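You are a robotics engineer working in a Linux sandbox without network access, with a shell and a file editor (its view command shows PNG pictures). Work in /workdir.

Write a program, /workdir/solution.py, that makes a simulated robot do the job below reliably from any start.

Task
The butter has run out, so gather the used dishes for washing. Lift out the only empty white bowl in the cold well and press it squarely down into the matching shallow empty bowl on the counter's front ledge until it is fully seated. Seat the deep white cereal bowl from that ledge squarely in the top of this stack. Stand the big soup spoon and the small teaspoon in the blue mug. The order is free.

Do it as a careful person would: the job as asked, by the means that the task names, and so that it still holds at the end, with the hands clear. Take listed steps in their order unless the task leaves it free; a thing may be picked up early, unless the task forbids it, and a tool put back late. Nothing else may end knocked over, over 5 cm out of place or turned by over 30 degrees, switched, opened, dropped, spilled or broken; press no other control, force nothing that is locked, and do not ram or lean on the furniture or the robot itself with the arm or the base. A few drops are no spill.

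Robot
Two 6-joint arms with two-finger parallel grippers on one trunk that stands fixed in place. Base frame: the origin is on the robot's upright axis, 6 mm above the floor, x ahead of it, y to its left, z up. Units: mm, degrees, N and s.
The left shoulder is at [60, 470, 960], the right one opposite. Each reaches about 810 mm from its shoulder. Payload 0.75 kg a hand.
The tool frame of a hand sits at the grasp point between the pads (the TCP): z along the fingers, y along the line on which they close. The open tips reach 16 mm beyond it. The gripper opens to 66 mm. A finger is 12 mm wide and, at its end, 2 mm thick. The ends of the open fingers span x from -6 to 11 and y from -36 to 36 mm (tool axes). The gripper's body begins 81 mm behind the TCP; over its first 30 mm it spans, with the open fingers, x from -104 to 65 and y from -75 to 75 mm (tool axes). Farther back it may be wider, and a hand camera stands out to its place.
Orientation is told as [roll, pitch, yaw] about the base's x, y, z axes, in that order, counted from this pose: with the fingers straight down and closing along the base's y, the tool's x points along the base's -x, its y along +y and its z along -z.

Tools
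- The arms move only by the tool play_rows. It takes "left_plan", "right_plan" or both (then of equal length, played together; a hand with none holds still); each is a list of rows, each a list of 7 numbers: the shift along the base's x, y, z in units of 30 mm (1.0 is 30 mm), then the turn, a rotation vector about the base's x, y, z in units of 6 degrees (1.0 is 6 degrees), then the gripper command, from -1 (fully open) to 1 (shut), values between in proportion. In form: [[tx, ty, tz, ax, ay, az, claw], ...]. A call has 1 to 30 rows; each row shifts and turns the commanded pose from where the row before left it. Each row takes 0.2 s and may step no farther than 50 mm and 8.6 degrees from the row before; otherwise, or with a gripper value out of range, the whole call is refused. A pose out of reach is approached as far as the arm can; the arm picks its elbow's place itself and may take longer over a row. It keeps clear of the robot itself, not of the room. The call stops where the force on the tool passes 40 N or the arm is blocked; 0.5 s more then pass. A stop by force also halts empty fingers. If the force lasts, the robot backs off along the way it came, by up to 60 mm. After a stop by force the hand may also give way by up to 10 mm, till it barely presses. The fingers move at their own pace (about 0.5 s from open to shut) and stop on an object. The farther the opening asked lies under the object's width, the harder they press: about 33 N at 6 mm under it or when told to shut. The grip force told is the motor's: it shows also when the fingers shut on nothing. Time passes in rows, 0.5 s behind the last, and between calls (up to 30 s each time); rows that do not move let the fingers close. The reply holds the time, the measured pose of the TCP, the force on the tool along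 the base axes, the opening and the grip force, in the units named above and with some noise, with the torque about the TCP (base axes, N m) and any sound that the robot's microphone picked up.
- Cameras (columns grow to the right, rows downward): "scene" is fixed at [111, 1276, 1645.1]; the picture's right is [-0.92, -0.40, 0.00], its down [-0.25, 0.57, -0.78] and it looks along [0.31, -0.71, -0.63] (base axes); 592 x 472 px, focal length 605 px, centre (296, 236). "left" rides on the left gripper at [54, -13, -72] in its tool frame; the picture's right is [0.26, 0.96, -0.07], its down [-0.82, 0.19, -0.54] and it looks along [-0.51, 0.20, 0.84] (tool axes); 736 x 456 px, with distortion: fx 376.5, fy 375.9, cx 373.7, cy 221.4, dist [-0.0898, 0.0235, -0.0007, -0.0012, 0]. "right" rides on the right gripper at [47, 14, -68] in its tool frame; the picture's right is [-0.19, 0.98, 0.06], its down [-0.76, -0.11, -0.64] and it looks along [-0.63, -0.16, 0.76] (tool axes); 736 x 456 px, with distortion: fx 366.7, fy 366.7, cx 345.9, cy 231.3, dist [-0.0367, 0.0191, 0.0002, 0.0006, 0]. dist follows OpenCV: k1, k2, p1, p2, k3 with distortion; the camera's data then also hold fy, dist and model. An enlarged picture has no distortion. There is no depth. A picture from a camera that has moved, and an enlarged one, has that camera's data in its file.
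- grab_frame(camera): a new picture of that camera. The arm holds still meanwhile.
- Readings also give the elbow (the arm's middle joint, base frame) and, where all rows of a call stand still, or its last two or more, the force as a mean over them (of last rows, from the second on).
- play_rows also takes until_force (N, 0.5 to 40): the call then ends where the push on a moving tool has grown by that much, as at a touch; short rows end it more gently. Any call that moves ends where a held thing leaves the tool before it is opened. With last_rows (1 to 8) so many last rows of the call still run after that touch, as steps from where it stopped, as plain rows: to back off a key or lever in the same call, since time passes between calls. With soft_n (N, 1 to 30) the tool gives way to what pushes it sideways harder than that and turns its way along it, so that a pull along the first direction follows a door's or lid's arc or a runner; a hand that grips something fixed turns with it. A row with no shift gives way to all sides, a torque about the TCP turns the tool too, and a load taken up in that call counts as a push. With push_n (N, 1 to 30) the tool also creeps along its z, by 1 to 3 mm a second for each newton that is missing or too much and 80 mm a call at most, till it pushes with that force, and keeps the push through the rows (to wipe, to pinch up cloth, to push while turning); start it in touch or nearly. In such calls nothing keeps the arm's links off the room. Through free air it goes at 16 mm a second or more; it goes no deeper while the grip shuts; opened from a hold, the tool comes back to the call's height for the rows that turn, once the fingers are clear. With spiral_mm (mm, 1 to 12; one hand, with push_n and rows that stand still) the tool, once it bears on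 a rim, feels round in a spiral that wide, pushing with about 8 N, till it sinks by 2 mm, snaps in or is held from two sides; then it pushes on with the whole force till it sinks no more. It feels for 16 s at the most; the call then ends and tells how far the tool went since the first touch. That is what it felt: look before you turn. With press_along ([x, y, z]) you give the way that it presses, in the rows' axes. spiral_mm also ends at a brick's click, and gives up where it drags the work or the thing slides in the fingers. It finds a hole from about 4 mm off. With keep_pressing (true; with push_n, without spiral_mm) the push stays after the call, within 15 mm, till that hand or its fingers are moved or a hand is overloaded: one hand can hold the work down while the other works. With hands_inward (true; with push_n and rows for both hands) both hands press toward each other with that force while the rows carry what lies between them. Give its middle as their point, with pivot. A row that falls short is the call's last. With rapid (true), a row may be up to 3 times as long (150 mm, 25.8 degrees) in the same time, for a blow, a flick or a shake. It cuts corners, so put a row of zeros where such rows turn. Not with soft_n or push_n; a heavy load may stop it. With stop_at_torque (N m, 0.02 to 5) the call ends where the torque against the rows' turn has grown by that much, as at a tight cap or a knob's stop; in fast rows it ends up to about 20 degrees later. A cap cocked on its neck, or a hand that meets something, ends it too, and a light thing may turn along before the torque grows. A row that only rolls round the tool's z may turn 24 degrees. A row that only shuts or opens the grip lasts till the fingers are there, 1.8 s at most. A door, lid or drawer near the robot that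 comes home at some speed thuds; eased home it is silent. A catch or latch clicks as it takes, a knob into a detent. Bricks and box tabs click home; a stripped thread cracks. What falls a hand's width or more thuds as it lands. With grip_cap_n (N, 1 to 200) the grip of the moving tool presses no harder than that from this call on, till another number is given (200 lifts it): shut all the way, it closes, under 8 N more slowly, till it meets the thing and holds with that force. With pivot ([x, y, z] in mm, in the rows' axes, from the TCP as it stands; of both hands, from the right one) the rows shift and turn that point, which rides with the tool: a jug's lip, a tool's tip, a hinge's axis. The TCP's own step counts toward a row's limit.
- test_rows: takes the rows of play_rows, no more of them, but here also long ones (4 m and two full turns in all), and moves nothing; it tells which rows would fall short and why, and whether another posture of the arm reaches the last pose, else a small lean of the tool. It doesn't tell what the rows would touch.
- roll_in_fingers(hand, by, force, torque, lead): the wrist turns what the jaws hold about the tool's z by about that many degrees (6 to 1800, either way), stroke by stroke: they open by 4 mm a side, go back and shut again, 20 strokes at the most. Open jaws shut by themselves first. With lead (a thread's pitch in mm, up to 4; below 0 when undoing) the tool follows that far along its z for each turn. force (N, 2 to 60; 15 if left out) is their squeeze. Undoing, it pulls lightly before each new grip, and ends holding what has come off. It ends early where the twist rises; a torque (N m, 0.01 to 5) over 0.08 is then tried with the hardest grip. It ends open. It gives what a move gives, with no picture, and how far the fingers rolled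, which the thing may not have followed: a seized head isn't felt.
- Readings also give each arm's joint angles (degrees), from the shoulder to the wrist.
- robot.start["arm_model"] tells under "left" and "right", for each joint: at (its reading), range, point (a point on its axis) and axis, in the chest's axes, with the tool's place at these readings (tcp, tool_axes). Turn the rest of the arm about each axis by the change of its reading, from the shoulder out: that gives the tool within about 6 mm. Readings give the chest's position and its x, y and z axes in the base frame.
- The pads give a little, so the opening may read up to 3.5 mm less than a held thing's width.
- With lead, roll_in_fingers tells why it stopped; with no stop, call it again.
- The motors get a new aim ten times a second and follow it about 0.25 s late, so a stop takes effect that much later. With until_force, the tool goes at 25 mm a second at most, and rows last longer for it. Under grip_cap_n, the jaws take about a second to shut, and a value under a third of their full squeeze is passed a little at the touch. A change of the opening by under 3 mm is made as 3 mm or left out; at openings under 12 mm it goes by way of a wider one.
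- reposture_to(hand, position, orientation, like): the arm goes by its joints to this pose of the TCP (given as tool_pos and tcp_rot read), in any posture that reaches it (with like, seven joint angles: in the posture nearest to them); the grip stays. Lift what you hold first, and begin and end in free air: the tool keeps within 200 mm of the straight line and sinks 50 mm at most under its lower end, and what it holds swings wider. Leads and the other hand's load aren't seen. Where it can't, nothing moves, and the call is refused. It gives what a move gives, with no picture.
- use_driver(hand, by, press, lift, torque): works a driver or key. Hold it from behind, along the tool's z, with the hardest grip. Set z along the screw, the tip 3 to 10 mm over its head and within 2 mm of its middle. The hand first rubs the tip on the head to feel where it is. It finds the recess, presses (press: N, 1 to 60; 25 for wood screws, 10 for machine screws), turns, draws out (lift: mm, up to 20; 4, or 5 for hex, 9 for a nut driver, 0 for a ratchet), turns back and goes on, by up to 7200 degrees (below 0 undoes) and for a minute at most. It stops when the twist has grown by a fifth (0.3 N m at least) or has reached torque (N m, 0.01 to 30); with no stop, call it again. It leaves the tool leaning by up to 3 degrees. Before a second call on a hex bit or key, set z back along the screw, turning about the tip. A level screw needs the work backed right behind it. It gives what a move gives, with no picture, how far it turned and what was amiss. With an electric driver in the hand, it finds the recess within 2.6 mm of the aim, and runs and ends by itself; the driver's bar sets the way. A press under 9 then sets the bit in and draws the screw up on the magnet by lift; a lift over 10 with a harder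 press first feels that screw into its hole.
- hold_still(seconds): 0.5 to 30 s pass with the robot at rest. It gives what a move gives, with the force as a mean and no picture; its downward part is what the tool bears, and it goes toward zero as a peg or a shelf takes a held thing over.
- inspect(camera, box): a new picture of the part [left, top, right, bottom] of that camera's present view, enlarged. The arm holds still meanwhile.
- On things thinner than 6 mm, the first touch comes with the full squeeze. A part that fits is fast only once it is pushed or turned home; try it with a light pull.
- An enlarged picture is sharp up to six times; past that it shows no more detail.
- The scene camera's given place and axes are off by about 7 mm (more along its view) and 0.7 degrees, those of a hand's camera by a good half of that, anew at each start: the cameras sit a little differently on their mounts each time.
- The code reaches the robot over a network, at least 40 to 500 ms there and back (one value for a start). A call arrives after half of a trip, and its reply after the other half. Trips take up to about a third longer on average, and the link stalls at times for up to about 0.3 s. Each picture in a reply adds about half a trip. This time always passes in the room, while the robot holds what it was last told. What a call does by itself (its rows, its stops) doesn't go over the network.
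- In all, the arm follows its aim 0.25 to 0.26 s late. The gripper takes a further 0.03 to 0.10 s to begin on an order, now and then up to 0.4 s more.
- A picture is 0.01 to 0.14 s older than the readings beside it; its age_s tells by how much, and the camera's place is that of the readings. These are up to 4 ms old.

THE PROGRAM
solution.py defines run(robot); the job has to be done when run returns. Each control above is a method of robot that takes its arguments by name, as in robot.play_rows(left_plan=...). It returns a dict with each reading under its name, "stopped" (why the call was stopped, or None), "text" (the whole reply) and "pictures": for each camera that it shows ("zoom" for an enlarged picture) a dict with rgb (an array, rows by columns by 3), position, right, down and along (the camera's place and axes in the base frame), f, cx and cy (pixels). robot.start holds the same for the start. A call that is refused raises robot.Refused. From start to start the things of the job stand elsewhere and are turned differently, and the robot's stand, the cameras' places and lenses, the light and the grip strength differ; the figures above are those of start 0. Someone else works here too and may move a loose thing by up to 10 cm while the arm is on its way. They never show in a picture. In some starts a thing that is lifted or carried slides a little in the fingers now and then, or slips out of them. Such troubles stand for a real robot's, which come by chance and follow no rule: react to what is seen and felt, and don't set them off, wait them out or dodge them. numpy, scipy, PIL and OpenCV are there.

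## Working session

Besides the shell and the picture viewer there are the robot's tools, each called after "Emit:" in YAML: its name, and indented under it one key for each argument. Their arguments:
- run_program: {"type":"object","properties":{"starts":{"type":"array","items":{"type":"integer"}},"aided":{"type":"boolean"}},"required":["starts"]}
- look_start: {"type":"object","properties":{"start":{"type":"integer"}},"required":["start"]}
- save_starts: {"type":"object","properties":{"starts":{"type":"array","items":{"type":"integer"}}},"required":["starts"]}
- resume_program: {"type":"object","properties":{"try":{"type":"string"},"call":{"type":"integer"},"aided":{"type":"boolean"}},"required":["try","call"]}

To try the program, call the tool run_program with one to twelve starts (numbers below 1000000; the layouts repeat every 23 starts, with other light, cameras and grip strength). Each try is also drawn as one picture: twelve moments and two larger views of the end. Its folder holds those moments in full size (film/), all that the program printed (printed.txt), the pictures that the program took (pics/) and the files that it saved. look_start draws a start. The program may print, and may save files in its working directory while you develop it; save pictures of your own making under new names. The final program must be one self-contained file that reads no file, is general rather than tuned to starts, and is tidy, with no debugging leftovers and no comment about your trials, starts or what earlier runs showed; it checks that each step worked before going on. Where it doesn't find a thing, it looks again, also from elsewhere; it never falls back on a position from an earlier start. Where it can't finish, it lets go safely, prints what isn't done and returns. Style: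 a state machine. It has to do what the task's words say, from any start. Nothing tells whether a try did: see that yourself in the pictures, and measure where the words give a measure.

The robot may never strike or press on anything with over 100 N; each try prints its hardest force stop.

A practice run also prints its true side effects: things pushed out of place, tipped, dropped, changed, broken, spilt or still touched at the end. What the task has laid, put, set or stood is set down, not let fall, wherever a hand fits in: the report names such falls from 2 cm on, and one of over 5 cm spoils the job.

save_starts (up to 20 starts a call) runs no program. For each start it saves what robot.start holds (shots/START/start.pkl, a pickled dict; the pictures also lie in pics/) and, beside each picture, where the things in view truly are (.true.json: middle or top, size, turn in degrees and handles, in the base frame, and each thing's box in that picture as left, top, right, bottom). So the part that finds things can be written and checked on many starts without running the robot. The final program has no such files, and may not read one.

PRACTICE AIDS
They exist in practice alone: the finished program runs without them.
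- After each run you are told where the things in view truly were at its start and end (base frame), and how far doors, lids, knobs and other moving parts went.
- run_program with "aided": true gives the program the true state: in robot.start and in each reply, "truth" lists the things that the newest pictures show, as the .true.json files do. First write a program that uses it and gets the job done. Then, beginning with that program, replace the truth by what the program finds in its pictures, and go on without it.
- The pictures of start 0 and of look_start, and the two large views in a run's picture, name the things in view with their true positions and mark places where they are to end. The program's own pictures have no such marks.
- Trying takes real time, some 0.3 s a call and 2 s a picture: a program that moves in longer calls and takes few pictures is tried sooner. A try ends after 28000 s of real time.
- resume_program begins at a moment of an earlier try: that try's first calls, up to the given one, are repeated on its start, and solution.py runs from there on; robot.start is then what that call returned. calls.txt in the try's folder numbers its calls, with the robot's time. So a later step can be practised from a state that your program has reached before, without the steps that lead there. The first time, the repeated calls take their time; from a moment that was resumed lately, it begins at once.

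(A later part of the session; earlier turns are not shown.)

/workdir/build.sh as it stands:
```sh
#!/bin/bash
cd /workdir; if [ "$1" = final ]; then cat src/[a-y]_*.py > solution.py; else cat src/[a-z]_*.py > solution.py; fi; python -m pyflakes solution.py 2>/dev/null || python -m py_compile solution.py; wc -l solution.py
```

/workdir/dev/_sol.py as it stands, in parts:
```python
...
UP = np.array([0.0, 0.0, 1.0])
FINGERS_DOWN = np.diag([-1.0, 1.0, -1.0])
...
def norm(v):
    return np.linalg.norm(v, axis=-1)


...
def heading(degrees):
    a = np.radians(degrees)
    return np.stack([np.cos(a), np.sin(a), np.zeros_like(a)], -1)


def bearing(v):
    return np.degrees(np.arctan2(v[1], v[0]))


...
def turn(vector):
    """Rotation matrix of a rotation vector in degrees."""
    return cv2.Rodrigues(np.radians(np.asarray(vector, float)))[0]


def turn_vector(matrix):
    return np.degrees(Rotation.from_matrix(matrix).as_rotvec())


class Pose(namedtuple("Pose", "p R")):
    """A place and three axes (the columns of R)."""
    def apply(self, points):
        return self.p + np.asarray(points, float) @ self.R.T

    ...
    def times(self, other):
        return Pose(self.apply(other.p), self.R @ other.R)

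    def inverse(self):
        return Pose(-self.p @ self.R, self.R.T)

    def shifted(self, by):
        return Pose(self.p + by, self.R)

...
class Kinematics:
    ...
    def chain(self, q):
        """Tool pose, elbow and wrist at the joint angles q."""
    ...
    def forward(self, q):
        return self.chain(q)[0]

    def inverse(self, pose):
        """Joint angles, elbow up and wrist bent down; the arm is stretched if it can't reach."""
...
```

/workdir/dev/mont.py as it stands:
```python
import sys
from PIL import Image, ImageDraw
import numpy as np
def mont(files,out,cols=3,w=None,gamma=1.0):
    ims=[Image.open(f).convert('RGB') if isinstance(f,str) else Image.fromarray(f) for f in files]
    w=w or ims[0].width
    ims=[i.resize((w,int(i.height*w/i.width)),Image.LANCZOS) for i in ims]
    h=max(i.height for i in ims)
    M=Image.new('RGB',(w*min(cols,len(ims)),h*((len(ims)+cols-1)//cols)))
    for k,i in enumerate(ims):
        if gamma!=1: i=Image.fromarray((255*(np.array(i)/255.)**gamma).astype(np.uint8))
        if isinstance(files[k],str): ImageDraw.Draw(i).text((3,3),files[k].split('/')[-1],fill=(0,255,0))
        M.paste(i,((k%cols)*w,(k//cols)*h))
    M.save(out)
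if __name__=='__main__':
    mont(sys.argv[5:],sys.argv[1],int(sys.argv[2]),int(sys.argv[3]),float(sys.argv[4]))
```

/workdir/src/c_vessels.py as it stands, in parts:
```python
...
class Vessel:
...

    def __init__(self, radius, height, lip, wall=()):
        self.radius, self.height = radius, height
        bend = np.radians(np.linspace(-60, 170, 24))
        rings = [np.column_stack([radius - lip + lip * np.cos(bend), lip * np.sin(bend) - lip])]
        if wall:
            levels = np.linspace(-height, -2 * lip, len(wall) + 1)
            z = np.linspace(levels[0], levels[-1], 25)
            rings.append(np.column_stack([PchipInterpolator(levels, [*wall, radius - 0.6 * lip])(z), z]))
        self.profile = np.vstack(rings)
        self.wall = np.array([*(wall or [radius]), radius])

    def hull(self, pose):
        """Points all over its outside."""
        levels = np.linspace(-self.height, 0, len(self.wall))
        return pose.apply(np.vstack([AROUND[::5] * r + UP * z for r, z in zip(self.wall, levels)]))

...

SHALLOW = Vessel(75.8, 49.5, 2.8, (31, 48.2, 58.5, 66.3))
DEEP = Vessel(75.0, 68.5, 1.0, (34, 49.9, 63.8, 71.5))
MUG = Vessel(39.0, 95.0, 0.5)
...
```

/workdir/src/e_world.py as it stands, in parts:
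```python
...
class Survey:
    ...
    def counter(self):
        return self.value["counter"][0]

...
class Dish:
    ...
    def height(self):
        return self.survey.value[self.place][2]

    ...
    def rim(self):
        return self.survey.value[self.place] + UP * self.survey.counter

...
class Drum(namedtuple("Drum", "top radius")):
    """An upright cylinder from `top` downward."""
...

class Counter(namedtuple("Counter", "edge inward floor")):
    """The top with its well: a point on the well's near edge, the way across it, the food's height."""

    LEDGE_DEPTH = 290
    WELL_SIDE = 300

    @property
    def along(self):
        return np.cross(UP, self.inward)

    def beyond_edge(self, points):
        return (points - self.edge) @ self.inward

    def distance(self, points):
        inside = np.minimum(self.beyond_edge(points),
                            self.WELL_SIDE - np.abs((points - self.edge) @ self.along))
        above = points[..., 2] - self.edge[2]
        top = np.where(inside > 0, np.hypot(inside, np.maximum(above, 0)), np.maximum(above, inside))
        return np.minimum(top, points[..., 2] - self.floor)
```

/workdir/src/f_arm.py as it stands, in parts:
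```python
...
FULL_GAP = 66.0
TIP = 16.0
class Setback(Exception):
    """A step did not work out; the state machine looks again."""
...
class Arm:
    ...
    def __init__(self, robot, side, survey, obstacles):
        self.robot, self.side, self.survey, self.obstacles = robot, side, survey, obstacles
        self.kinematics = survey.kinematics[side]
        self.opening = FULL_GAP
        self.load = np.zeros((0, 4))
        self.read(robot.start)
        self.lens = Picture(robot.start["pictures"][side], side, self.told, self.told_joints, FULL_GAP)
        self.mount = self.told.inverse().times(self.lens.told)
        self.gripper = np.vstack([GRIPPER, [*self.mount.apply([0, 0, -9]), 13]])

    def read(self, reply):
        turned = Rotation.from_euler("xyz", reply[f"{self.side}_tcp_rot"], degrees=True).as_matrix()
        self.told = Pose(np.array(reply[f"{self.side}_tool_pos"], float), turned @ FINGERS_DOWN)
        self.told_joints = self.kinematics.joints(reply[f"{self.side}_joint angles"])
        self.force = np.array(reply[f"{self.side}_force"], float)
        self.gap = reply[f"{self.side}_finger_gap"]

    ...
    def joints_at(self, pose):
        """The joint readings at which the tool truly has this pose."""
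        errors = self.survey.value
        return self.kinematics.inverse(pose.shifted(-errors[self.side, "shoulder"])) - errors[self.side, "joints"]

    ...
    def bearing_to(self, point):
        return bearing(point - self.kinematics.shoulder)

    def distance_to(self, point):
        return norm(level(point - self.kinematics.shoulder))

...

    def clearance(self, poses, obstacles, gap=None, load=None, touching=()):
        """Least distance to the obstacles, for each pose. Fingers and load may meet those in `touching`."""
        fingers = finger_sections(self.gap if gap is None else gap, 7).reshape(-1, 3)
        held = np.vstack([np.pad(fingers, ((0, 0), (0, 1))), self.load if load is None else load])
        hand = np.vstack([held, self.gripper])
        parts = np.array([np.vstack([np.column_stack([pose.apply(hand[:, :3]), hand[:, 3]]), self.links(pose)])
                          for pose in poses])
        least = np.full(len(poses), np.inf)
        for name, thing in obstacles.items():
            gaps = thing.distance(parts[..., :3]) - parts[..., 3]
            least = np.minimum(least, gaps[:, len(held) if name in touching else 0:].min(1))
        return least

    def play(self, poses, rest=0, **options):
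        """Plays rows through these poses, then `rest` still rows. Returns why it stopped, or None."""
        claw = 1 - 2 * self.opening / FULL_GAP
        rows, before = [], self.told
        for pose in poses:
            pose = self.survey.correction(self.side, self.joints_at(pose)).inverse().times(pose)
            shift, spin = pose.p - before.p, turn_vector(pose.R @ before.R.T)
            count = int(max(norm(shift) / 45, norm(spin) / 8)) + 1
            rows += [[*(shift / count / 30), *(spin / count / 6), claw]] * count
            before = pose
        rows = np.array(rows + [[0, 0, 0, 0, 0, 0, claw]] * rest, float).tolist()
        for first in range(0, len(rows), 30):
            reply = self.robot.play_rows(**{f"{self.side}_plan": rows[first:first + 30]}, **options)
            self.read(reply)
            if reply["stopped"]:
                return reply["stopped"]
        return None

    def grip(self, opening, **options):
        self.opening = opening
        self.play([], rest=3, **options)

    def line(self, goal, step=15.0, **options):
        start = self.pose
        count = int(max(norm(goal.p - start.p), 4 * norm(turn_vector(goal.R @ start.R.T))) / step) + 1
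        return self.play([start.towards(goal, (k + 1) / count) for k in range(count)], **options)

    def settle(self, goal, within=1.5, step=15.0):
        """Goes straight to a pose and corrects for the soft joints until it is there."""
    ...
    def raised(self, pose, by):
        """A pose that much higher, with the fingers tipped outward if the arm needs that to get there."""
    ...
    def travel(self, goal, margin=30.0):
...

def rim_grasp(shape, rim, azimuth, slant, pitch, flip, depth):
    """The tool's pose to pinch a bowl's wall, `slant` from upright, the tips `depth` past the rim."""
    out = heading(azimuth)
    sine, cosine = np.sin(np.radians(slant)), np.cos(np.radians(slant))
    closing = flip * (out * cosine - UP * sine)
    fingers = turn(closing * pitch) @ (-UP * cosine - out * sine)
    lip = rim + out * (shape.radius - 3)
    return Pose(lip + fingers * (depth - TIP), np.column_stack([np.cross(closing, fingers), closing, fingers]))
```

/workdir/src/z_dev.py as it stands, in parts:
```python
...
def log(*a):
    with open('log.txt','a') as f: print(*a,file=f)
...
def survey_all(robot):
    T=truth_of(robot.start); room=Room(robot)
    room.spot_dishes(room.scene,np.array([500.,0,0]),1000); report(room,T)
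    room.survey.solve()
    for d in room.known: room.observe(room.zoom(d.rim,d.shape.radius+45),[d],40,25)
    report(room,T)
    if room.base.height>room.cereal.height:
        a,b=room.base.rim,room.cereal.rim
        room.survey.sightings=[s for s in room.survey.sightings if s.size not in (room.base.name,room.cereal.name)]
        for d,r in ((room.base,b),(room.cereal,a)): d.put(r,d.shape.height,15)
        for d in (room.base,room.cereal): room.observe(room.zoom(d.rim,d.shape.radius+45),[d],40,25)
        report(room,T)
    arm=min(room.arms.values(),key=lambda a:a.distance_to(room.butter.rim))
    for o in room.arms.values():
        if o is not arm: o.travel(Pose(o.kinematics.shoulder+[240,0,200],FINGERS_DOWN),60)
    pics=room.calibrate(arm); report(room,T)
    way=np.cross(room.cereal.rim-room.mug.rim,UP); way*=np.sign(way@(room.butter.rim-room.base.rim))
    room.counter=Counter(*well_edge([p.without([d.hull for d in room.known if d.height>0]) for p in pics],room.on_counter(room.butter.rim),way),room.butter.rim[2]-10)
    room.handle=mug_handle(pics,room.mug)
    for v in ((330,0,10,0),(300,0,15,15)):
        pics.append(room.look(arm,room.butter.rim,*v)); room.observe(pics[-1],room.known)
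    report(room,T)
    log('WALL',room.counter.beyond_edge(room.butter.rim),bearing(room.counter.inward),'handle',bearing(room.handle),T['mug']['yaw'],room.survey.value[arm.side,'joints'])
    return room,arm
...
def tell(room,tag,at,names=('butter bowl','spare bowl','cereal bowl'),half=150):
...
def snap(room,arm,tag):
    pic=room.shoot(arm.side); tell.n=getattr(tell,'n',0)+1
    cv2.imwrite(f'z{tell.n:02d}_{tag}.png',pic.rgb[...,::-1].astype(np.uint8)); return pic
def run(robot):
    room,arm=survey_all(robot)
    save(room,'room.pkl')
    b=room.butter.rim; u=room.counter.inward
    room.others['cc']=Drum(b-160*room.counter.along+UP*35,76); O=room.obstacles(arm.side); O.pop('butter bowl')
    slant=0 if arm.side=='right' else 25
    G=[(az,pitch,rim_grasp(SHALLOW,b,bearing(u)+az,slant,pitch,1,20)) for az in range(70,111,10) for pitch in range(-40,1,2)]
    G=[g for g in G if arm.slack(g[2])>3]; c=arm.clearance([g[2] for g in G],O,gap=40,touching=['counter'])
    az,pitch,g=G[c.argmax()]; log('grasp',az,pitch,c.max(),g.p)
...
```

```bash
cd /workdir && python - <<'EOF'
p='src/f_arm.py'; s=open(p).read()
a=s.index('    def play(self'); b=s.index('    def grip(self')
s=s[:a]+'''    def aim(self, joints):
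        """The pose to command so that the soft joints come to rest at these readings."""
        reach = self.distance_to(self.kinematics.chain(joints)[2]) / 600
        sag = np.array([0, 2.0 * reach - 0.3, 0.3, 0, 0, 0])
        friction = np.array([0.12, 0.4 + 0.6 * reach, 0.3, 0.2, 0.2, 0.2])
        return self.kinematics.forward(joints + self.lead * friction - sag)

    def play(self, poses, rest=0, **options):
        """Plays rows through these poses, then `rest` still rows. Returns why it stopped, or None."""
        claw = 1 - 2 * self.opening / FULL_GAP
        rows, first = [], self.kinematics.inverse(self.told)
        joints, before = first, self.aim(first)
        for wanted in map(self.joints_at, poses):
            self.lead = np.clip(self.lead + (wanted - joints) / 0.3, -1, 1)
            pose = self.aim(wanted)
            shift, spin = pose.p - before.p, turn_vector(pose.R @ before.R.T)
            count = int(max(norm(shift) / 45, norm(spin) / 8)) + 1
            rows += [[*(shift / count / 30), *(spin / count / 6), claw]] * count
            joints, before = wanted, pose
        rows = np.array(rows + [[0, 0, 0, 0, 0, 0, claw]] * rest, float).tolist()
        for first in range(0, len(rows), 30):
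            reply = self.robot.play_rows(**{f"{self.side}_plan": rows[first:first + 30]}, **options)
            self.read(reply)
            if reply["stopped"]:
                self.lead = np.array([0, 1, 1, 0, 0, 0])
                return reply["stopped"]
        return None

'''.replace("rows, first = [], self.kinematics.inverse(self.told)\n        joints, before = first, self.aim(first)","rows, joints = [], self.kinematics.inverse(self.told)\n        before = self.aim(joints)")+s[b:]
s=s.replace("        self.opening = FULL_GAP\n","        self.opening = FULL_GAP\n        self.lead = np.zeros(6)  # which way each motor is pulling against its friction, from -1 to 1\n")
s=s[:s.index("def rim_grasp")]
open(p,'w').write(s)
p='src/c_vessels.py'; s=open(p).read()
s=s.replace("lip, wall=()):\n        self.radius, self.height = radius, height","lip, wall=(), slant=0.0):\n        self.radius, self.height, self.slant = radius, height, slant")
s=s.replace("58.5, 66.3))","58.5, 66.3), 26)").replace("63.8, 71.5))","63.8, 71.5), 12)")
open(p,'w').write(s)
EOF
cat > src/h_plans.py <<'EOF'
# ------------------------------------------------------------------ choosing grasps

BITE = 19.0  # how far the fingertips reach past a bowl's rim
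RIM_GAP = 40.0

# `pose` is the tool's; `held` is the thing's pose in the tool frame once the fingers have squared it up.
Grasp = namedtuple("Grasp", "score clearance pose held")


def rim_pinch(dish, flip, azimuth, steeper, pitch, skew):
    """The tool's pose to pinch a bowl's wall, and how it then holds the bowl.

    The pads are `steeper` than the wall and `skew` to the rim, and the fingers are pitched in their plane.
    """
    out, around = heading(azimuth), heading(azimuth + 90)
    wall = turn(around * dish.shape.slant)
    closing = flip * wall @ out
    fingers = turn(closing * pitch) @ wall @ -UP
    square = np.column_stack([np.cross(closing, fingers), closing, fingers])
    R = turn(wall @ UP * skew) @ turn(-around * steeper) @ square
    lip, past = out * (dish.shape.radius - 2), BITE / np.cos(np.radians(pitch)) ** 0.5 - TIP
    return Pose(dish.rim + lip + R[:, 2] * past, R), Pose(lip + fingers * past, square).inverse()


def bowl_grasp(arm, dish):
    """The best way for this arm to pinch a bowl: clear of things, and as square to the wall as can be."""
    obstacles = arm.obstacles(arm.side)

    def rated(flip, angles):
        pose, held = rim_pinch(dish, flip, *angles)
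        slack = arm.slack(pose)
        if slack < 0.5:
            return Grasp(-1000 - arm.distance_to(pose.apply([0, 0, -200])), -1000, pose, held)
        clearance = arm.clearance([pose, arm.raised(pose, 50)], obstacles, RIM_GAP, [dish.name, "food"]).min()
        score = 30 * np.tanh(clearance / 16) + min(clearance, 0) + min(slack, 12) / 4
        return Grasp(score - np.abs(angles) @ [0, 0.25, 0.1, 0.2], clearance, pose, held)

    seeds = [(flip, np.array(angles, float)) for flip, *angles in itertools.product(
        (1, -1), range(0, 360, 15), (0, 25), range(-45, 46, 15), (0,))]
    seeds.sort(key=lambda seed: -rated(*seed).score)
    chance, results = np.random.default_rng(0), []
    for flip, angles in seeds[:5]:
        best = rated(flip, angles)
        for spread in np.geomspace(9, 1, 220):
            tried = np.clip(angles + chance.normal(0, spread, 4), [-720, -10, -50, -25], [720, 45, 50, 25])
            grasp = rated(flip, tried)
            if grasp.score > best.score:
                best, angles = grasp, tried
        results.append(best)
    return max(results, key=lambda grasp: grasp.score)


def placing_pose(arm, held, places, above, touching):
    """The tool's pose that brings the held thing to the handiest of these poses, from `above` higher."""
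    obstacles, best, best_score = arm.obstacles(arm.side), None, -np.inf
    for place in places:
        pose = place.times(held.inverse())
        way = [pose.shifted(UP * by) for by in (0, above / 2, above)]
        slack = arm.slack(*way)
        if slack > 2:
            clearance = arm.clearance(way, obstacles, arm.gap + 14, touching).min()
            score = min(clearance, 30) + min(slack, 25) - np.abs(arm.joints_at(pose) - arm.told_joints).max() / 12
            if clearance > 3 and score > best_score:
                best, best_score = place, score
    if best is None:
        raise Setback(f"the {arm.side} arm has no room to set it down")
    return best


EOF
python - <<'EOF'
p='/workdir/src/f_arm.py'; s=open(p).read()
s=s.replace("gap=None, load=None, touching=()","gap=None, touching=()").replace("self.load if load is None else load","self.load")
open(p,'w').write(s)
p='/workdir/src/e_world.py'; s=open(p).read()
s=s.replace('"edge inward floor"','"edge inward"').replace("a point on the well's near edge, the way across it, the food's height.","a point on the well's near edge, and the way across that edge.")
s=s.replace('''        top = np.where(inside > 0, np.hypot(inside, np.maximum(above, 0)), np.maximum(above, inside))
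        return np.minimum(top, points[..., 2] - self.floor)''','''        return np.where(inside > 0, np.hypot(inside, np.maximum(above, 0)), np.maximum(above, inside))''')
open(p,'w').write(s)
p='/workdir/src/z_dev.py'; s=open(p).read()
s=s.replace("way),room.butter.rim[2]-10)","way))")
s=s[:s.index("def run(robot)")]+'''
def stack(room,arm,dish,rise,force=None):
    robot=room.robot
    g=bowl_grasp(arm,dish)
    if force:
        az=bearing(room.counter.inward); g=Grasp(0,0,*rim_pinch(dish,1,az+force[0],*force[1:]))
    log('grasp',g.score,g.clearance,arm.clearance([g.pose],room.obstacles(arm.side),40,[dish.name,'food']),g.pose.p,arm.joints_at(g.pose),'bowl will turn',turn_vector(g.pose.times(g.held).R))
    b=dish.rim; arm.opening=RIM_GAP; nm=(dish.name,'spare bowl')
    arm.travel(arm.raised(g.pose,150),20)
    for h in (110,75,45,20,6,0): arm.line(arm.raised(g.pose,h),20)
    snap(room,arm,'open')
    held=Pose(g.held.p+g.pose.R.T@(g.pose.p-arm.pose.p)*[1,0,1],g.held.R)
    arm.grip(0); arm.play([],rest=3); tell(room,'shut',b,nm); dish.known=False
    for h in (25,60,120,200 if b[2]<880 else 100):
        arm.line(arm.raised(g.pose,h),12)
        if h in (60,): tell(room,f'up{h}',b+UP*h,nm)
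    arm.load=np.pad(dish.shape.hull(held),((0,0),(0,1)))
    s=room.base.rim+UP*rise
    place=placing_pose(arm,held,[Pose(s,turn([0,0,a])) for a in range(0,360,10)],80,[room.base.name,'counter']); tool=place.times(held.inverse())
    arm.travel(tool.shifted(UP*85),20); arm.settle(tool.shifted(UP*65),3)
    pic,T=tell(room,'over',s+UP*40,nm); hp=snap(room,arm,'over'); log('expect',arm.pose.times(held).apply([0,0,-dish.shape.height/2]))
    pickle.dump((pic.__dict__|dict(pose=tuple(pic.pose),told=0),hp.__dict__|dict(pose=tuple(hp.pose),told=0,tool=0),tuple(arm.pose),tuple(held),T,room.base.rim),open(f'held_{dish.name[0]}.pkl','wb'))
    for h in (40,28,20,14,10) + ((6,3) if rise>10 else ()): arm.line(tool.shifted(UP*h),8)
    tell(room,'down',s,nm)
    arm.grip(14); tell(room,'open',s,nm)
    arm.line(arm.pose.shifted(-arm.pose.R[:,2]*50),6); arm.line(arm.raised(arm.pose,60)); tell(room,'out',s,nm)
    arm.load=np.zeros((0,4)); arm.opening=0
    R=turn([0,0,arm.bearing_to(s)])@FINGERS_DOWN
    arm.travel(Pose(s+UP*50,R),20); floor=s-UP*(dish.shape.height-6-TIP)
    for h in (25,12,6,3,0,-3): arm.line(Pose(floor+UP*h,R),8)
    tell(room,'touch',s,nm)
    for n in (10,28):
        r=robot.play_rows(**{arm.side+'_plan':[[0,0,0,0,0,0,1]]*15},push_n=n); arm.read(r); log('push',n,arm.pose.p-floor,arm.force,[l for l in r['text'].split('\\n') if not l.startswith(('left','right','chest'))])
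    tell(room,'pressed',s,nm)
    arm.settle(Pose(s+UP*80,R),8); tell(room,'end',s,half=90)
def run(robot):
    room,arm=survey_all(robot)
    b=room.butter.rim
    room.others['cc']=Drum(b-165*room.counter.along+UP*35,76); room.others['food']=Drum(b-UP*10,1000)
    try:
        stack(room,arm,room.butter,6,(67,45,-27,4) if arm.side=='right' else (80,26,-40,22) if b[0]<680 else None)
        stack(room,arm,room.cereal,34)
    except Setback as e: log('SETBACK',e)
    arm.travel(Pose(arm.kinematics.shoulder+[240,0,200],FINGERS_DOWN))
'''
open(p,'w').write(s)
EOF
./build.sh
```

```text
1191 solution.py
```

Emit:
run_program:
  starts: [1,5,16]
  aided: true

```text
start 1: the program ran to its end; ended at 151 s after 114 calls; force stops 2, the hardest at 42 N; side effects: none; picture: runs/009_start1/film.png
truly, at the start (base frame, mm): butter bowl middle [605.0, -306.0, 783.0], turned -96.0 degrees; spare bowl top [375.0, -329.0, 899.0], turned -101.0 degrees; cereal bowl middle [416.0, -141.0, 927.0], turned -106.0 degrees; butter bowl top [605.0, -306.0, 765.0], turned -96.0 degrees; soup spoon middle [343.0, -773.0, 902.0], turned -156.0 degrees; teaspoon middle [287.0, -593.0, 900.0], turned -133.0 degrees; side plate middle [429.0, 376.0, 933.0], turned -100.0 degrees; side plate middle [429.0, 376.0, 927.0], turned -105.0 degrees; side plate middle [429.0, 376.0, 921.0], turned -93.0 degrees; side plate middle [429.0, 376.0, 915.0], turned -93.0 degrees; spare bowl middle [375.0, -329.0, 917.0], turned -101.0 degrees; side plate middle [429.0, 377.0, 909.0], turned -99.0 degrees; side plate middle [429.0, 376.0, 903.0], turned -113.0 degrees; mug middle [402.0, -599.0, 940.0], turned 66.0 degrees; fridge switch middle [217.0, -528.0, 785.0],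 turned to 10.0 degrees (shut -10.0, open 10.0); plate cupboard drawer middle [516.0, 419.0, 772.0], slid to 0.0 (shut 0.0, open 475.0)
truly, at the end (base frame, mm): butter bowl middle [376.0, -322.0, 926.0], turned -41.0 degrees; spare bowl top [376.0, -322.0, 899.0], turned -101.0 degrees; cereal bowl middle [376.0, -322.0, 941.0], turned -126.0 degrees; butter bowl top [376.0, -322.0, 907.0], turned -41.0 degrees; soup spoon middle [343.0, -773.0, 902.0], turned -156.0 degrees; teaspoon middle [287.0, -593.0, 900.0], turned -133.0 degrees; side plate middle [429.0, 376.0, 933.0], turned -100.0 degrees; side plate middle [429.0, 376.0, 927.0], turned -105.0 degrees; mug middle [402.0, -599.0, 940.0], turned 66.0 degrees; side plate middle [429.0, 376.0, 921.0], turned -93.0 degrees; side plate middle [429.0, 376.0, 915.0], turned -93.0 degrees; spare bowl middle [376.0, -322.0, 917.0], turned -101.0 degrees; side plate middle [429.0, 377.0, 909.0], turned -99.0 degrees; side plate middle [429.0, 376.0, 903.0], turned -113.0 degrees; fridge thermostat middle [202.0, -612.0, 783.0], turned to -25.0 degrees (shut -75.0, open 75.0); foil lid middle [550.0, -498.0, 820.0], its own corners [[521.0, -499.0, 821.0], [557.0, -527.0, 828.0], [578.0, -495.0, 818.0], [543.0, -470.0, 812.0]], 100% lying open
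truly, parts that move: fridge switch turns from -10 (shut) to 10 (open) degrees: 10 at the start, 10 to 10 on the way, 10 at the end; plate cupboard drawer slides from 0 (shut) to 475 (open) mm: 0 at the start, 0 to 0 on the way, 0 at the end; cold well thermostat turns from -75 (shut) to 75 (open) degrees: -25 at the start, -25 to -25 on the way, -25 at the end; cooling switch turns from -10 (shut) to 10 (open) degrees: 10 at the start, 10 to 10 on the way, 10 at the end; fridge thermostat turns from -75 (shut) to 75 (open) degrees: -25 at the start, -25 to -25 on the way, -25 at the end

start 5: the program ran to its end; ended at 183 s after 114 calls; force stops 0; side effects: none; picture: runs/009_start5/film.png
truly, at the start (base frame, mm): butter bowl middle [709.0, 299.0, 784.0], turned -91.0 degrees; spare bowl top [496.0, 231.0, 899.0], turned -85.0 degrees; cereal bowl middle [478.0, 411.0, 927.0], turned 97.0 degrees; butter bowl top [709.0, 299.0, 765.0], turned -91.0 degrees; soup spoon middle [447.0, -198.0, 902.0], turned -95.0 degrees; mug top [567.0, 3.0, 900.0], turned 57.0 degrees; teaspoon middle [409.0, -19.0, 900.0], turned 128.0 degrees; fridge thermostat middle [344.0, -68.0, 783.0], turned to -25.0 degrees (shut -75.0, open 75.0); fridge switch middle [344.0, 18.0, 785.0], turned to 10.0 degrees (shut -10.0, open 10.0); mug middle [577.0, 18.0, 940.0], turned 57.0 degrees; spare bowl middle [496.0, 231.0, 918.0], turned -85.0 degrees; cold well thermostat middle [300.0, 450.0, 783.0], turned to -25.0 degrees (shut -75.0, open 75.0)
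truly, at the end (base frame, mm): butter bowl middle [497.0, 230.0, 926.0], turned -47.0 degrees; spare bowl top [497.0, 230.0, 899.0], turned -87.0 degrees; cereal bowl middle [498.0, 230.0, 942.0], turned 173.0 degrees; butter bowl top [497.0, 230.0, 907.0], turned -47.0 degrees; soup spoon middle [447.0, -198.0, 902.0], turned -95.0 degrees; teaspoon middle [409.0, -19.0, 900.0], turned 128.0 degrees; spare bowl middle [497.0, 230.0, 918.0], turned -87.0 degrees; kitchen scale tare button middle [659.0, -438.0, 912.0], slid to -0.0 (shut 0.0, open 2.0)
truly, parts that move: fridge thermostat turns from -75 (shut) to 75 (open) degrees: -25 at the start, -25 to -25 on the way, -25 at the end; fridge switch turns from -10 (shut) to 10 (open) degrees: 10 at the start, 10 to 10 on the way, 10 at the end; cold well thermostat turns from -75 (shut) to 75 (open) degrees: -25 at the start, -25 to -25 on the way, -25 at the end; kitchen scale tare button slides from 0 (shut) to 2 (open) mm: -0 at the start, -0 to -0 on the way, -0 at the end; cooling switch turns from -10 (shut) to 10 (open) degrees: 10 at the start, 10 to 10 on the way, 10 at the end

start 16: the program ran to its end; ended at 155 s after 113 calls; force stops 3, the hardest at 43 N; side effects: none; picture: runs/009_start16/film.png
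truly, at the start (base frame, mm): butter bowl middle [641.0, 556.0, 784.0], turned -84.0 degrees; spare bowl top [438.0, 483.0, 899.0], turned -86.0 degrees; cereal bowl middle [425.0, 677.0, 927.0], turned 51.0 degrees; butter bowl top [641.0, 556.0, 765.0], turned -84.0 degrees; soup spoon middle [344.0, 301.0, 902.0], turned -78.0 degrees; teaspoon middle [510.0, 37.0, 900.0], turned 26.0 degrees; spare bowl middle [438.0, 483.0, 918.0], turned -86.0 degrees; mug middle [536.0, 236.0, 940.0], turned 74.0 degrees
truly, at the end (base frame, mm): butter bowl middle [437.0, 489.0, 927.0], turned -5.0 degrees; cereal bowl middle [438.0, 488.0, 942.0], turned -6.0 degrees; butter bowl top [437.0, 489.0, 908.0], turned -5.0 degrees; soup spoon middle [344.0, 301.0, 902.0], turned -78.0 degrees; mug top [531.0, 219.0, 900.0], turned 74.0 degrees; teaspoon middle [510.0, 37.0, 900.0], turned 26.0 degrees; spare bowl middle [436.0, 488.0, 918.0], turned -85.0 degrees; mug middle [536.0, 236.0, 940.0], turned 74.0 degrees
truly, parts that move: cold well thermostat turns from -75 (shut) to 75 (open) degrees: -25 at the start, -25 to -25 on the way, -25 at the end
```

```bash
cd /workdir/runs && sq() { tr -s ' ' | sed -E 's/\.0([],])/\1/g; s/\[ /[/g; s/ \]/]/g'; }; sed -n '/^grasp/,$p' 009_start5/log.txt | head -62 | sq | cut -c1-260; for s in 1 16; do echo; grep -E "^grasp|TRUE|push|stopped|expect|SETB" 009_start$s/log.txt | sq | sed 's/spar.*//' | cut -c1-200; done; cd ..; python dev/mont.py view/a.png 4 440 0.8 runs/009_start{1,5,16}/z0[4568]*png
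```

```text
grasp 24.663364113792674 16.706857425639875 [16.7] [696.2 378.5 811.1] [-2. 60.8 42.7 -25.3 62.7 -9.4] bowl will turn [0.5 0.2 0.1]
 play l 8 at [697.4 377.5 966.7] err [1.2 -1. 5.6] [0.4 -0.2 0.4] F [-31.9 1.3 -5.8] gap 39.9 
 play l 3 at [693.7 380.1 921.4] err [-2.4 1.6 0.3] [-0.1 0.3 -0.3] F [-32.3 1. -3.9] gap 39.9 
 play l 2 at [696. 380.5 880.5] err [-0.2 2. -5.6] [0.2 0.1 0.4] F [13. 0.1 3.8] gap 39.9 
 play l 2 at [696.7 377.5 860.5] err [0.5 -1. 4.4] [-0.5 -0.4 -0.3] F [6.1 -1.5 5.4] gap 39.9 
 play l 2 at [697.3 378.8 833.1] err [1.1 0.3 2.] [0.2 -0.1 0.3] F [4.8 0. 5.7] gap 39.9 
 play l 1 at [696.4 378.3 817.1] err [0.2 -0.2 -0.] [0.2 -0. -0.1] F [2.4 0.7 5.] gap 39.9 
 play l 1 at [696.1 377.5 811.3] err [-0.1 -1. 0.1] [0. -0. -0.4] F [3.6 -0.1 4.7] gap 39.9 
 play l 0 at [695.7 376.6 810.4] err F [-19.8 1.2 5.4] gap 4.2 
 play l 0 at [695.7 376.6 810.4] err F [-19.6 1. 6.1] gap 4.2 
TRUE shut butt [710, 300, 784] yaw -89.0 tilt 2 z [757, 812]
 play l 3 at [691.2 380.7 818.3] err [-5. 2.2 -17.8] [0.7 1.8 -0.1] F [14.9 -1.3 -11.1] gap 3.8 
 play l 5 at [697.9 379.5 869.4] err [1.7 1. -1.7] [0.2 0.1 0.2] F [1.6 0. -11.8] gap 3.8 
TRUE up60 butt [715, 304, 840] yaw -88.0 tilt 2 z [812, 869]
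 play l 6 at [697.7 378.3 931.8] err [1.5 -0.2 0.7] [0.1 -0.1 0.2] F [9.4 -0.6 -9.1] gap 3.8 
 play l 7 at [696.5 377.7 1017.3] err [0.3 -0.8 6.2] [-0.5 -0.2 -0.3] F [-1.1 -0.5 -9.5] gap 3.8 
 play l 14 at [443.5 277.1 1040.] err [0.7 -0.3 3.6] [1.3 -0.2 0.3] F [16.2 -8. 1.2] gap 3.8 
 play l 2 at [441.1 277.1 1018.1] err [-1.7 -0.3 1.8] [-0.2 -0.1 -0.] F [5.5 -4.2 2.7] gap 3.8 
TRUE over butt [493, 235, 987] yaw -48.0 tilt 2 z [959, 1015] spar [496, 231, 918] yaw -85.0 tilt 0 z [893, 942]
expect [500.9 236.2 996.6]
 play l 4 at [442.4 278. 992.6] err [-0.5 0.6 1.3] [-0.2 -0.5 0.1] F [1.1 -1.1 4.2] gap 3.8 
 play l 2 at [443.9 277.7 980.4] err [1.1 0.3 1.1] [-0.1 -0.1 -0.] F [0.4 -0.9 3.8] gap 3.8 
 play l 2 at [443.3 278.1 970.9] err [0.5 0.7 -0.5] [0.3 0.1 0.] F [1.5 0.7 5.1] gap 3.8 
 play l 1 at [442.9 276.3 965.7] err [0.1 -1.1 0.4] [0.1 0. 0.1] F [2.9 -0.6 5.1] gap 3.8 
 play l 1 at [442.8 275.8 963.6] err [-0. -1.6 2.3] [-0.2 -0.3 -0.1] F [0.4 -1.6 9.2] gap 3.8 
TRUE down butt [493, 234, 934] yaw -48.0 tilt 1 z [906, 961] spar [497, 231, 918] yaw -85.0 tilt 1 z [891, 946]
 play l 0 at [442. 275.6 963.] err F [-3.2 1.2 -2.8] gap 14.0 
TRUE open butt [497, 230, 926] yaw -45.0 tilt 1 z [901, 952] spar [497, 230, 918] yaw -85.0 tilt 0 z [893, 942]
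 play l 9 at [420. 282.3 1003.5] err [0.3 0.6 -3.8] [0.1 0.3 -0.1] F [1. -0.1 -9.1] gap 14.0 
 play l 5 at [419.8 281.1 1063.9] err [-0.2 -1.2 0.3] [-0.1 -0.1 0.4] F [1.4 -0.8 -8.9] gap 14.0 
TRUE out butt [497, 230, 926] yaw -45.0 tilt 1 z [901, 952] spar [497, 230, 918] yaw -85.0 tilt 0 z [893, 942]
 play l 16 at [501.8 237.8 1009.6] err [-0.8 1.2 5.2] [-0.8 0.5 -0.4] F [-21.1 9. -7.8] gap 0.0 
 play l 8 at [505.3 237.9 952.3] err [2.7 1.3 0.5] [0. -0.2 0.1] F [4.5 -1.4 6.1] gap 0.0 
 play l 2 at [501.5 235.5 938.6] err [-1.1 -1.1 -0.3] [0.2 -0.1 0.] F [3.8 -1.5 4.9] gap 0.0 
 play l 1 at [502.6 234.9 933.5] err [-0. -1.8 0.6] [0.2 -0. 0.] F [2.3 -1.8 6.1] gap 0.0 
 play l 1 at [502.4 237.2 928.6] err [-0.2 0.6 -1.2] [-0.2 0.2 -0.] F [5.9 -3.6 5.6] gap 0.0 
 play l 1 at [502.9 237.8 927.8] err [0.3 1.1 1.] [-0.2 0.1 -0.] F [4.5 -1. 10.4] gap 0.0 
 play l 1 at [502.9 237.7 927.8] err [0.3 1.1 3.9] [-0. -0.2 -0.] F [10.9 -5.5 16.4] gap 0.0 
TRUE touch butt [497, 230, 926] yaw -45.0 tilt 0 z [901, 952] spar [497, 230, 918] yaw -85.0 tilt 0 z [893, 942]
push 10 [0.4 1.1 0.9] [7.1 -2.8 13.7] ['time: 102.6']
push 28 [1. 0.9 1.] [2.3 0.1 35.1] ['time: 106.4']
TRUE pressed butt [498, 230, 926] yaw -45.0 tilt 1 z [901, 952] spar [498, 230, 918] yaw -85.0 tilt 0 z [893, 942]
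 play l 8 at [499.6 236.2 1009.] err [-3. -0.4 -25.3] [1.1 1.5 0.3] F [-20.9 12.2 -8.3] gap 0.0 
 play l 2 at [502.4 234.8 1036.5] err [-0.2 -1.8 2.1] [-0.2 0.1 -0.4] F [-16. 8.2 -8.5] gap 0.0 
TRUE end butt [498, 230, 926] yaw -45.0 tilt 0 z [901, 951] spar [498, 230, 918] yaw -85.0 tilt 0 z [893, 942] cere [478, 411, 927] yaw 97.0 tilt 0 z [893, 961]
grasp 32.753576799888435 43.92747157790268 [43.9] [553. 417.8 964.4] [-5.8 39.6 49.9 -2.7 103.5 86.2] bowl will turn [0. 0. 0.]
 play l 14 at [554.4 417.6 1113.1] err [1.3 -0.2 -1.3] [0.1 0.2 0.1] F [-26.6 2.5 -15.] gap 39.9 
 play l 2 at [553.5 418.7 1076.6] err [0.5 0.9 2.2] [-0.3 -0.5 -0.2] F [4. -0.6 4.7] gap 39.9 
 play l 2 at [552.3 419.9 1039.9] err [-0.7 2. 0.4] [0.2 0. 0.3] F [-2.3 0.8 3.] gap 39.9 
 play l 2 at [553.8 418.6 1003.4] err [0.8 0.8 -6.] [0.2 0.5 -0.] F [26.7 -2.2 6.8] gap 39.9 
 play l 1 at [553.3 417. 983.5] err [0.2 -0.8 -0.9] [0. 0.3 -0.1] F [32.9 -2.9 5.4] gap 39.9 
 play l 1 at [552.6 417.2 971.6] err [-0.4 -0.6 1.2] [-0.2 -0.1 -0.] F [30.8 -3.3 4.1] gap 39.9 
 play l 1 at [553.2 417. 965.4] err [0.2 -0.9 0.9] [0.1 -0.3 -0.1] F [22.4 -1.9 5.3] gap 39.9 
 play l 0 at [552.8 415.8 965.4] err F [8.5 -1. 2.6] gap 3.8 
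 play l 0 at [552.7 415.7 965.4] err F [9.2 -1. 2.] gap 3.8 
TRUE shut cere [477, 415, 928] yaw 92.0 tilt 2 z [890, 965] spar [498, 230, 918] yaw -85.0 tilt 0 z [893, 942]
 play l 3 at [553.1 419.4 988.1] err [0.1 1.5 -1.3] [-0.1 -0.2 -0.1] F [-23.8 1.7 -10.7] gap 3.1 
 play l 4 at [552. 418.8 1024.3] err [-1. 1. -0.1] [0.1 0. 0.1] F [-31.2 3.8 -14.9] gap 3.1 
TRUE up60 cere [481, 419, 979] yaw 91.0 tilt 6 z [936, 1023] spar [498, 230, 918] yaw -85.0 tilt 0 z [893, 942]
 play l 6 at [555.9 417.4 1079.8] err [2.9 -0.5 -4.7] [-0.1 0.8 0.1] F [15.2 -1.2 -1.5] gap 3.1 
 play l 2 at [551.1 417.7 1067.6] err [-1.9 -0.1 3.2] [-0.1 0.1 -0.3] F [-2.4 1.1 -0.3] gap 3.1 
 play l 16 at [518.3 307.9 1059.7] err [2.3 -0.1 -5.7] [1.4 0.8 0.1] F [28.8 -7.5 6.8] gap 3.1 

grasp 0 0 [25.7] [643.2 -238.3 800.3] [23.2 48.4 70.8 -11.2 30.7 60.5] bowl will turn [41.1 -18.4 2.7]
TRUE shut butt [617, -287, 784] yaw -97.0 tilt 1 z [758, 810]
TRUE up60 butt [618, -276, 798] yaw -93.0 tilt 32 z [728, 867]
TRUE over butt [379, -322, 992] yaw -45.0 tilt 3 z [963, 1021] 
expect [375.3 -329.1 991.2]
TRUE down butt [378, -322, 936] yaw -46.0 tilt 2 z [908, 965] 
TRUE open butt [376, -323, 934] yaw -48.0 tilt 5 z [900, 968] 
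TRUE out butt [373, -322, 926] yaw -38.0 tilt 0 z [901, 952] 
TRUE touch butt [373, -322, 926] yaw -38.0 tilt 0 z [901, 952] 
push 10 [0.3 0.3 3.8] [-1.6 -0.6 17.3] ['time: 91.0']
push 28 [1.4 -1.4 4.] [1.1 0. 1.] ['time: 92.3', 'stops so far: 1, the hardest at 42 N', 'stopped in row 4 (right hand): the force on the tool passed its limit at 42 N (the readings are from after the
TRUE pressed butt [373, -321, 926] yaw -39.0 tilt 0 z [901, 952] 
TRUE end butt [373, -321, 926] yaw -39.0 tilt 0 z [901, 952] 
grasp 32.83836584333648 47.31253451410544 [47.3] [395.7 -73.4 960.2] [52.5 41.7 46.8 -6.8 98.4 34.7] bowl will turn [0. 0. 0.]
TRUE shut cere [416, -140, 927] yaw -106.0 tilt 0 z [892, 962] 
TRUE up60 cere [417, -137, 972] yaw -105.0 tilt 6 z [927, 1017] 
TRUE over cere [379, -325, 998] yaw -125.0 tilt 6 z [953, 1043] 
expect [375.4 -331.8 1007.9]
TRUE down cere [376, -325, 943] yaw -126.0 tilt 2 z [904, 981] 
TRUE open cere [376, -323, 941] yaw -126.0 tilt 0 z [907, 975] 
TRUE out cere [375, -323, 941] yaw -126.0 tilt 0 z [907, 975] 
TRUE touch cere [375, -323, 941] yaw -126.0 tilt 0 z [907, 975] 
push 10 [0.4 0.4 2.6] [-0.8 0.1 16.] ['time: 144.1', 'stops so far: 1, the hardest at 42 N']
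push 28 [2.1 -0.7 3.1] [1.3 0.1 1.3] ['time: 145.6', 'stops so far: 2, the hardest at 42 N', 'stopped in row 5 (right hand): the force on the tool passed its limit at 41 N (the readings are from after
TRUE pressed cere [376, -322, 941] yaw -126.0 tilt 0 z [907, 975] 
TRUE end butt [376, -322, 926] yaw -41.0 tilt 0 z [901, 951] 

grasp 0 0 [20.5] [645.1 633.2 802.5] [14.9 44.2 77.7 4.3 26.4 -4.7] bowl will turn [26.5 12.4 17.2]
TRUE shut butt [659, 570, 784] yaw -72.0 tilt 0 z [759, 809]
TRUE up60 butt [657, 582, 797] yaw -65.0 tilt 28 z [739, 855]
TRUE over butt [440, 495, 991] yaw -10.0 tilt 7 z [956, 1025] 
expect [434.1 484.5 991.3]
TRUE down butt [441, 493, 935] yaw -11.0 tilt 7 z [901, 969] 
TRUE open butt [439, 491, 934] yaw -12.0 tilt 10 z [894, 973] 
TRUE out butt [437, 493, 930] yaw -8.0 tilt 9 z [894, 966] 
TRUE touch butt [437, 493, 930] yaw -8.0 tilt 9 z [893, 967] 
push 10 [0.1 -0.5 4.] [0. -1.4 14.5] ['time: 85.5']
push 28 [2.3 -1. 4.8] [0.7 -0.5 1.4] ['time: 87.0', 'stops so far: 1, the hardest at 40 N', 'stopped in row 5 (left hand): the force on the tool passed its limit at 40 N (the readings are from after t
TRUE pressed butt [438, 494, 930] yaw -7.0 tilt 10 z [891, 969] 
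TRUE end butt [438, 494, 930] yaw -7.0 tilt 10 z [891, 969] 
grasp 32.76207689463379 44.20943230686362 [44.2] [492.7 678.7 958.2] [23.8 34.5 59.3 4.5 96. 113.7] bowl will turn [0. 0. 0.]
TRUE shut cere [427, 677, 927] yaw 50.0 tilt 1 z [892, 962] 
TRUE up60 cere [430, 679, 982] yaw 50.0 tilt 6 z [937, 1027] 
 play l 2 at [495.3 679.1 1052.2] err [2.6 0.4 -6.] [-0.5 0.4 0.1] F [-5.5 -2. -3.9] gap 3.0 stopped in row 2 (left hand): the force on the tool passed its limit at 40 N (the readings are from after t
TRUE over cere [440, 479, 999] yaw -10.0 tilt 6 z [954, 1045] 
expect [433.1 484.3 1007.2]
TRUE down cere [439, 485, 948] yaw -9.0 tilt 2 z [911, 985] 
TRUE open cere [439, 485, 948] yaw -9.0 tilt 2 z [911, 985] 
TRUE out cere [439, 485, 948] yaw -9.0 tilt 2 z [911, 985] 
 play l 2 at [435.6 483.7 936.7] err [1.6 -0.8 10.4] [-0.2 -1.4 -0.2] F [0. -0.9 -1.4] gap 0.0 stopped in row 2 (left hand): the force on the tool passed its limit at 43 N (the readings are from after
TRUE touch cere [436, 488, 942] yaw -6.0 tilt 2 z [905, 980] 
push 10 [4.5 -0.6 2.2] [2.8 -0.9 16.6] ['time: 145.2', 'stops so far: 3, the hardest at 43 N']
push 28 [5. -0.5 1.5] [-1. -0.6 35.] ['time: 148.8', 'stops so far: 3, the hardest at 43 N']
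TRUE pressed cere [438, 488, 942] yaw -6.0 tilt 1 z [907, 977] 
TRUE end butt [437, 489, 927] yaw -5.0 tilt 1 z [900, 953] 
```

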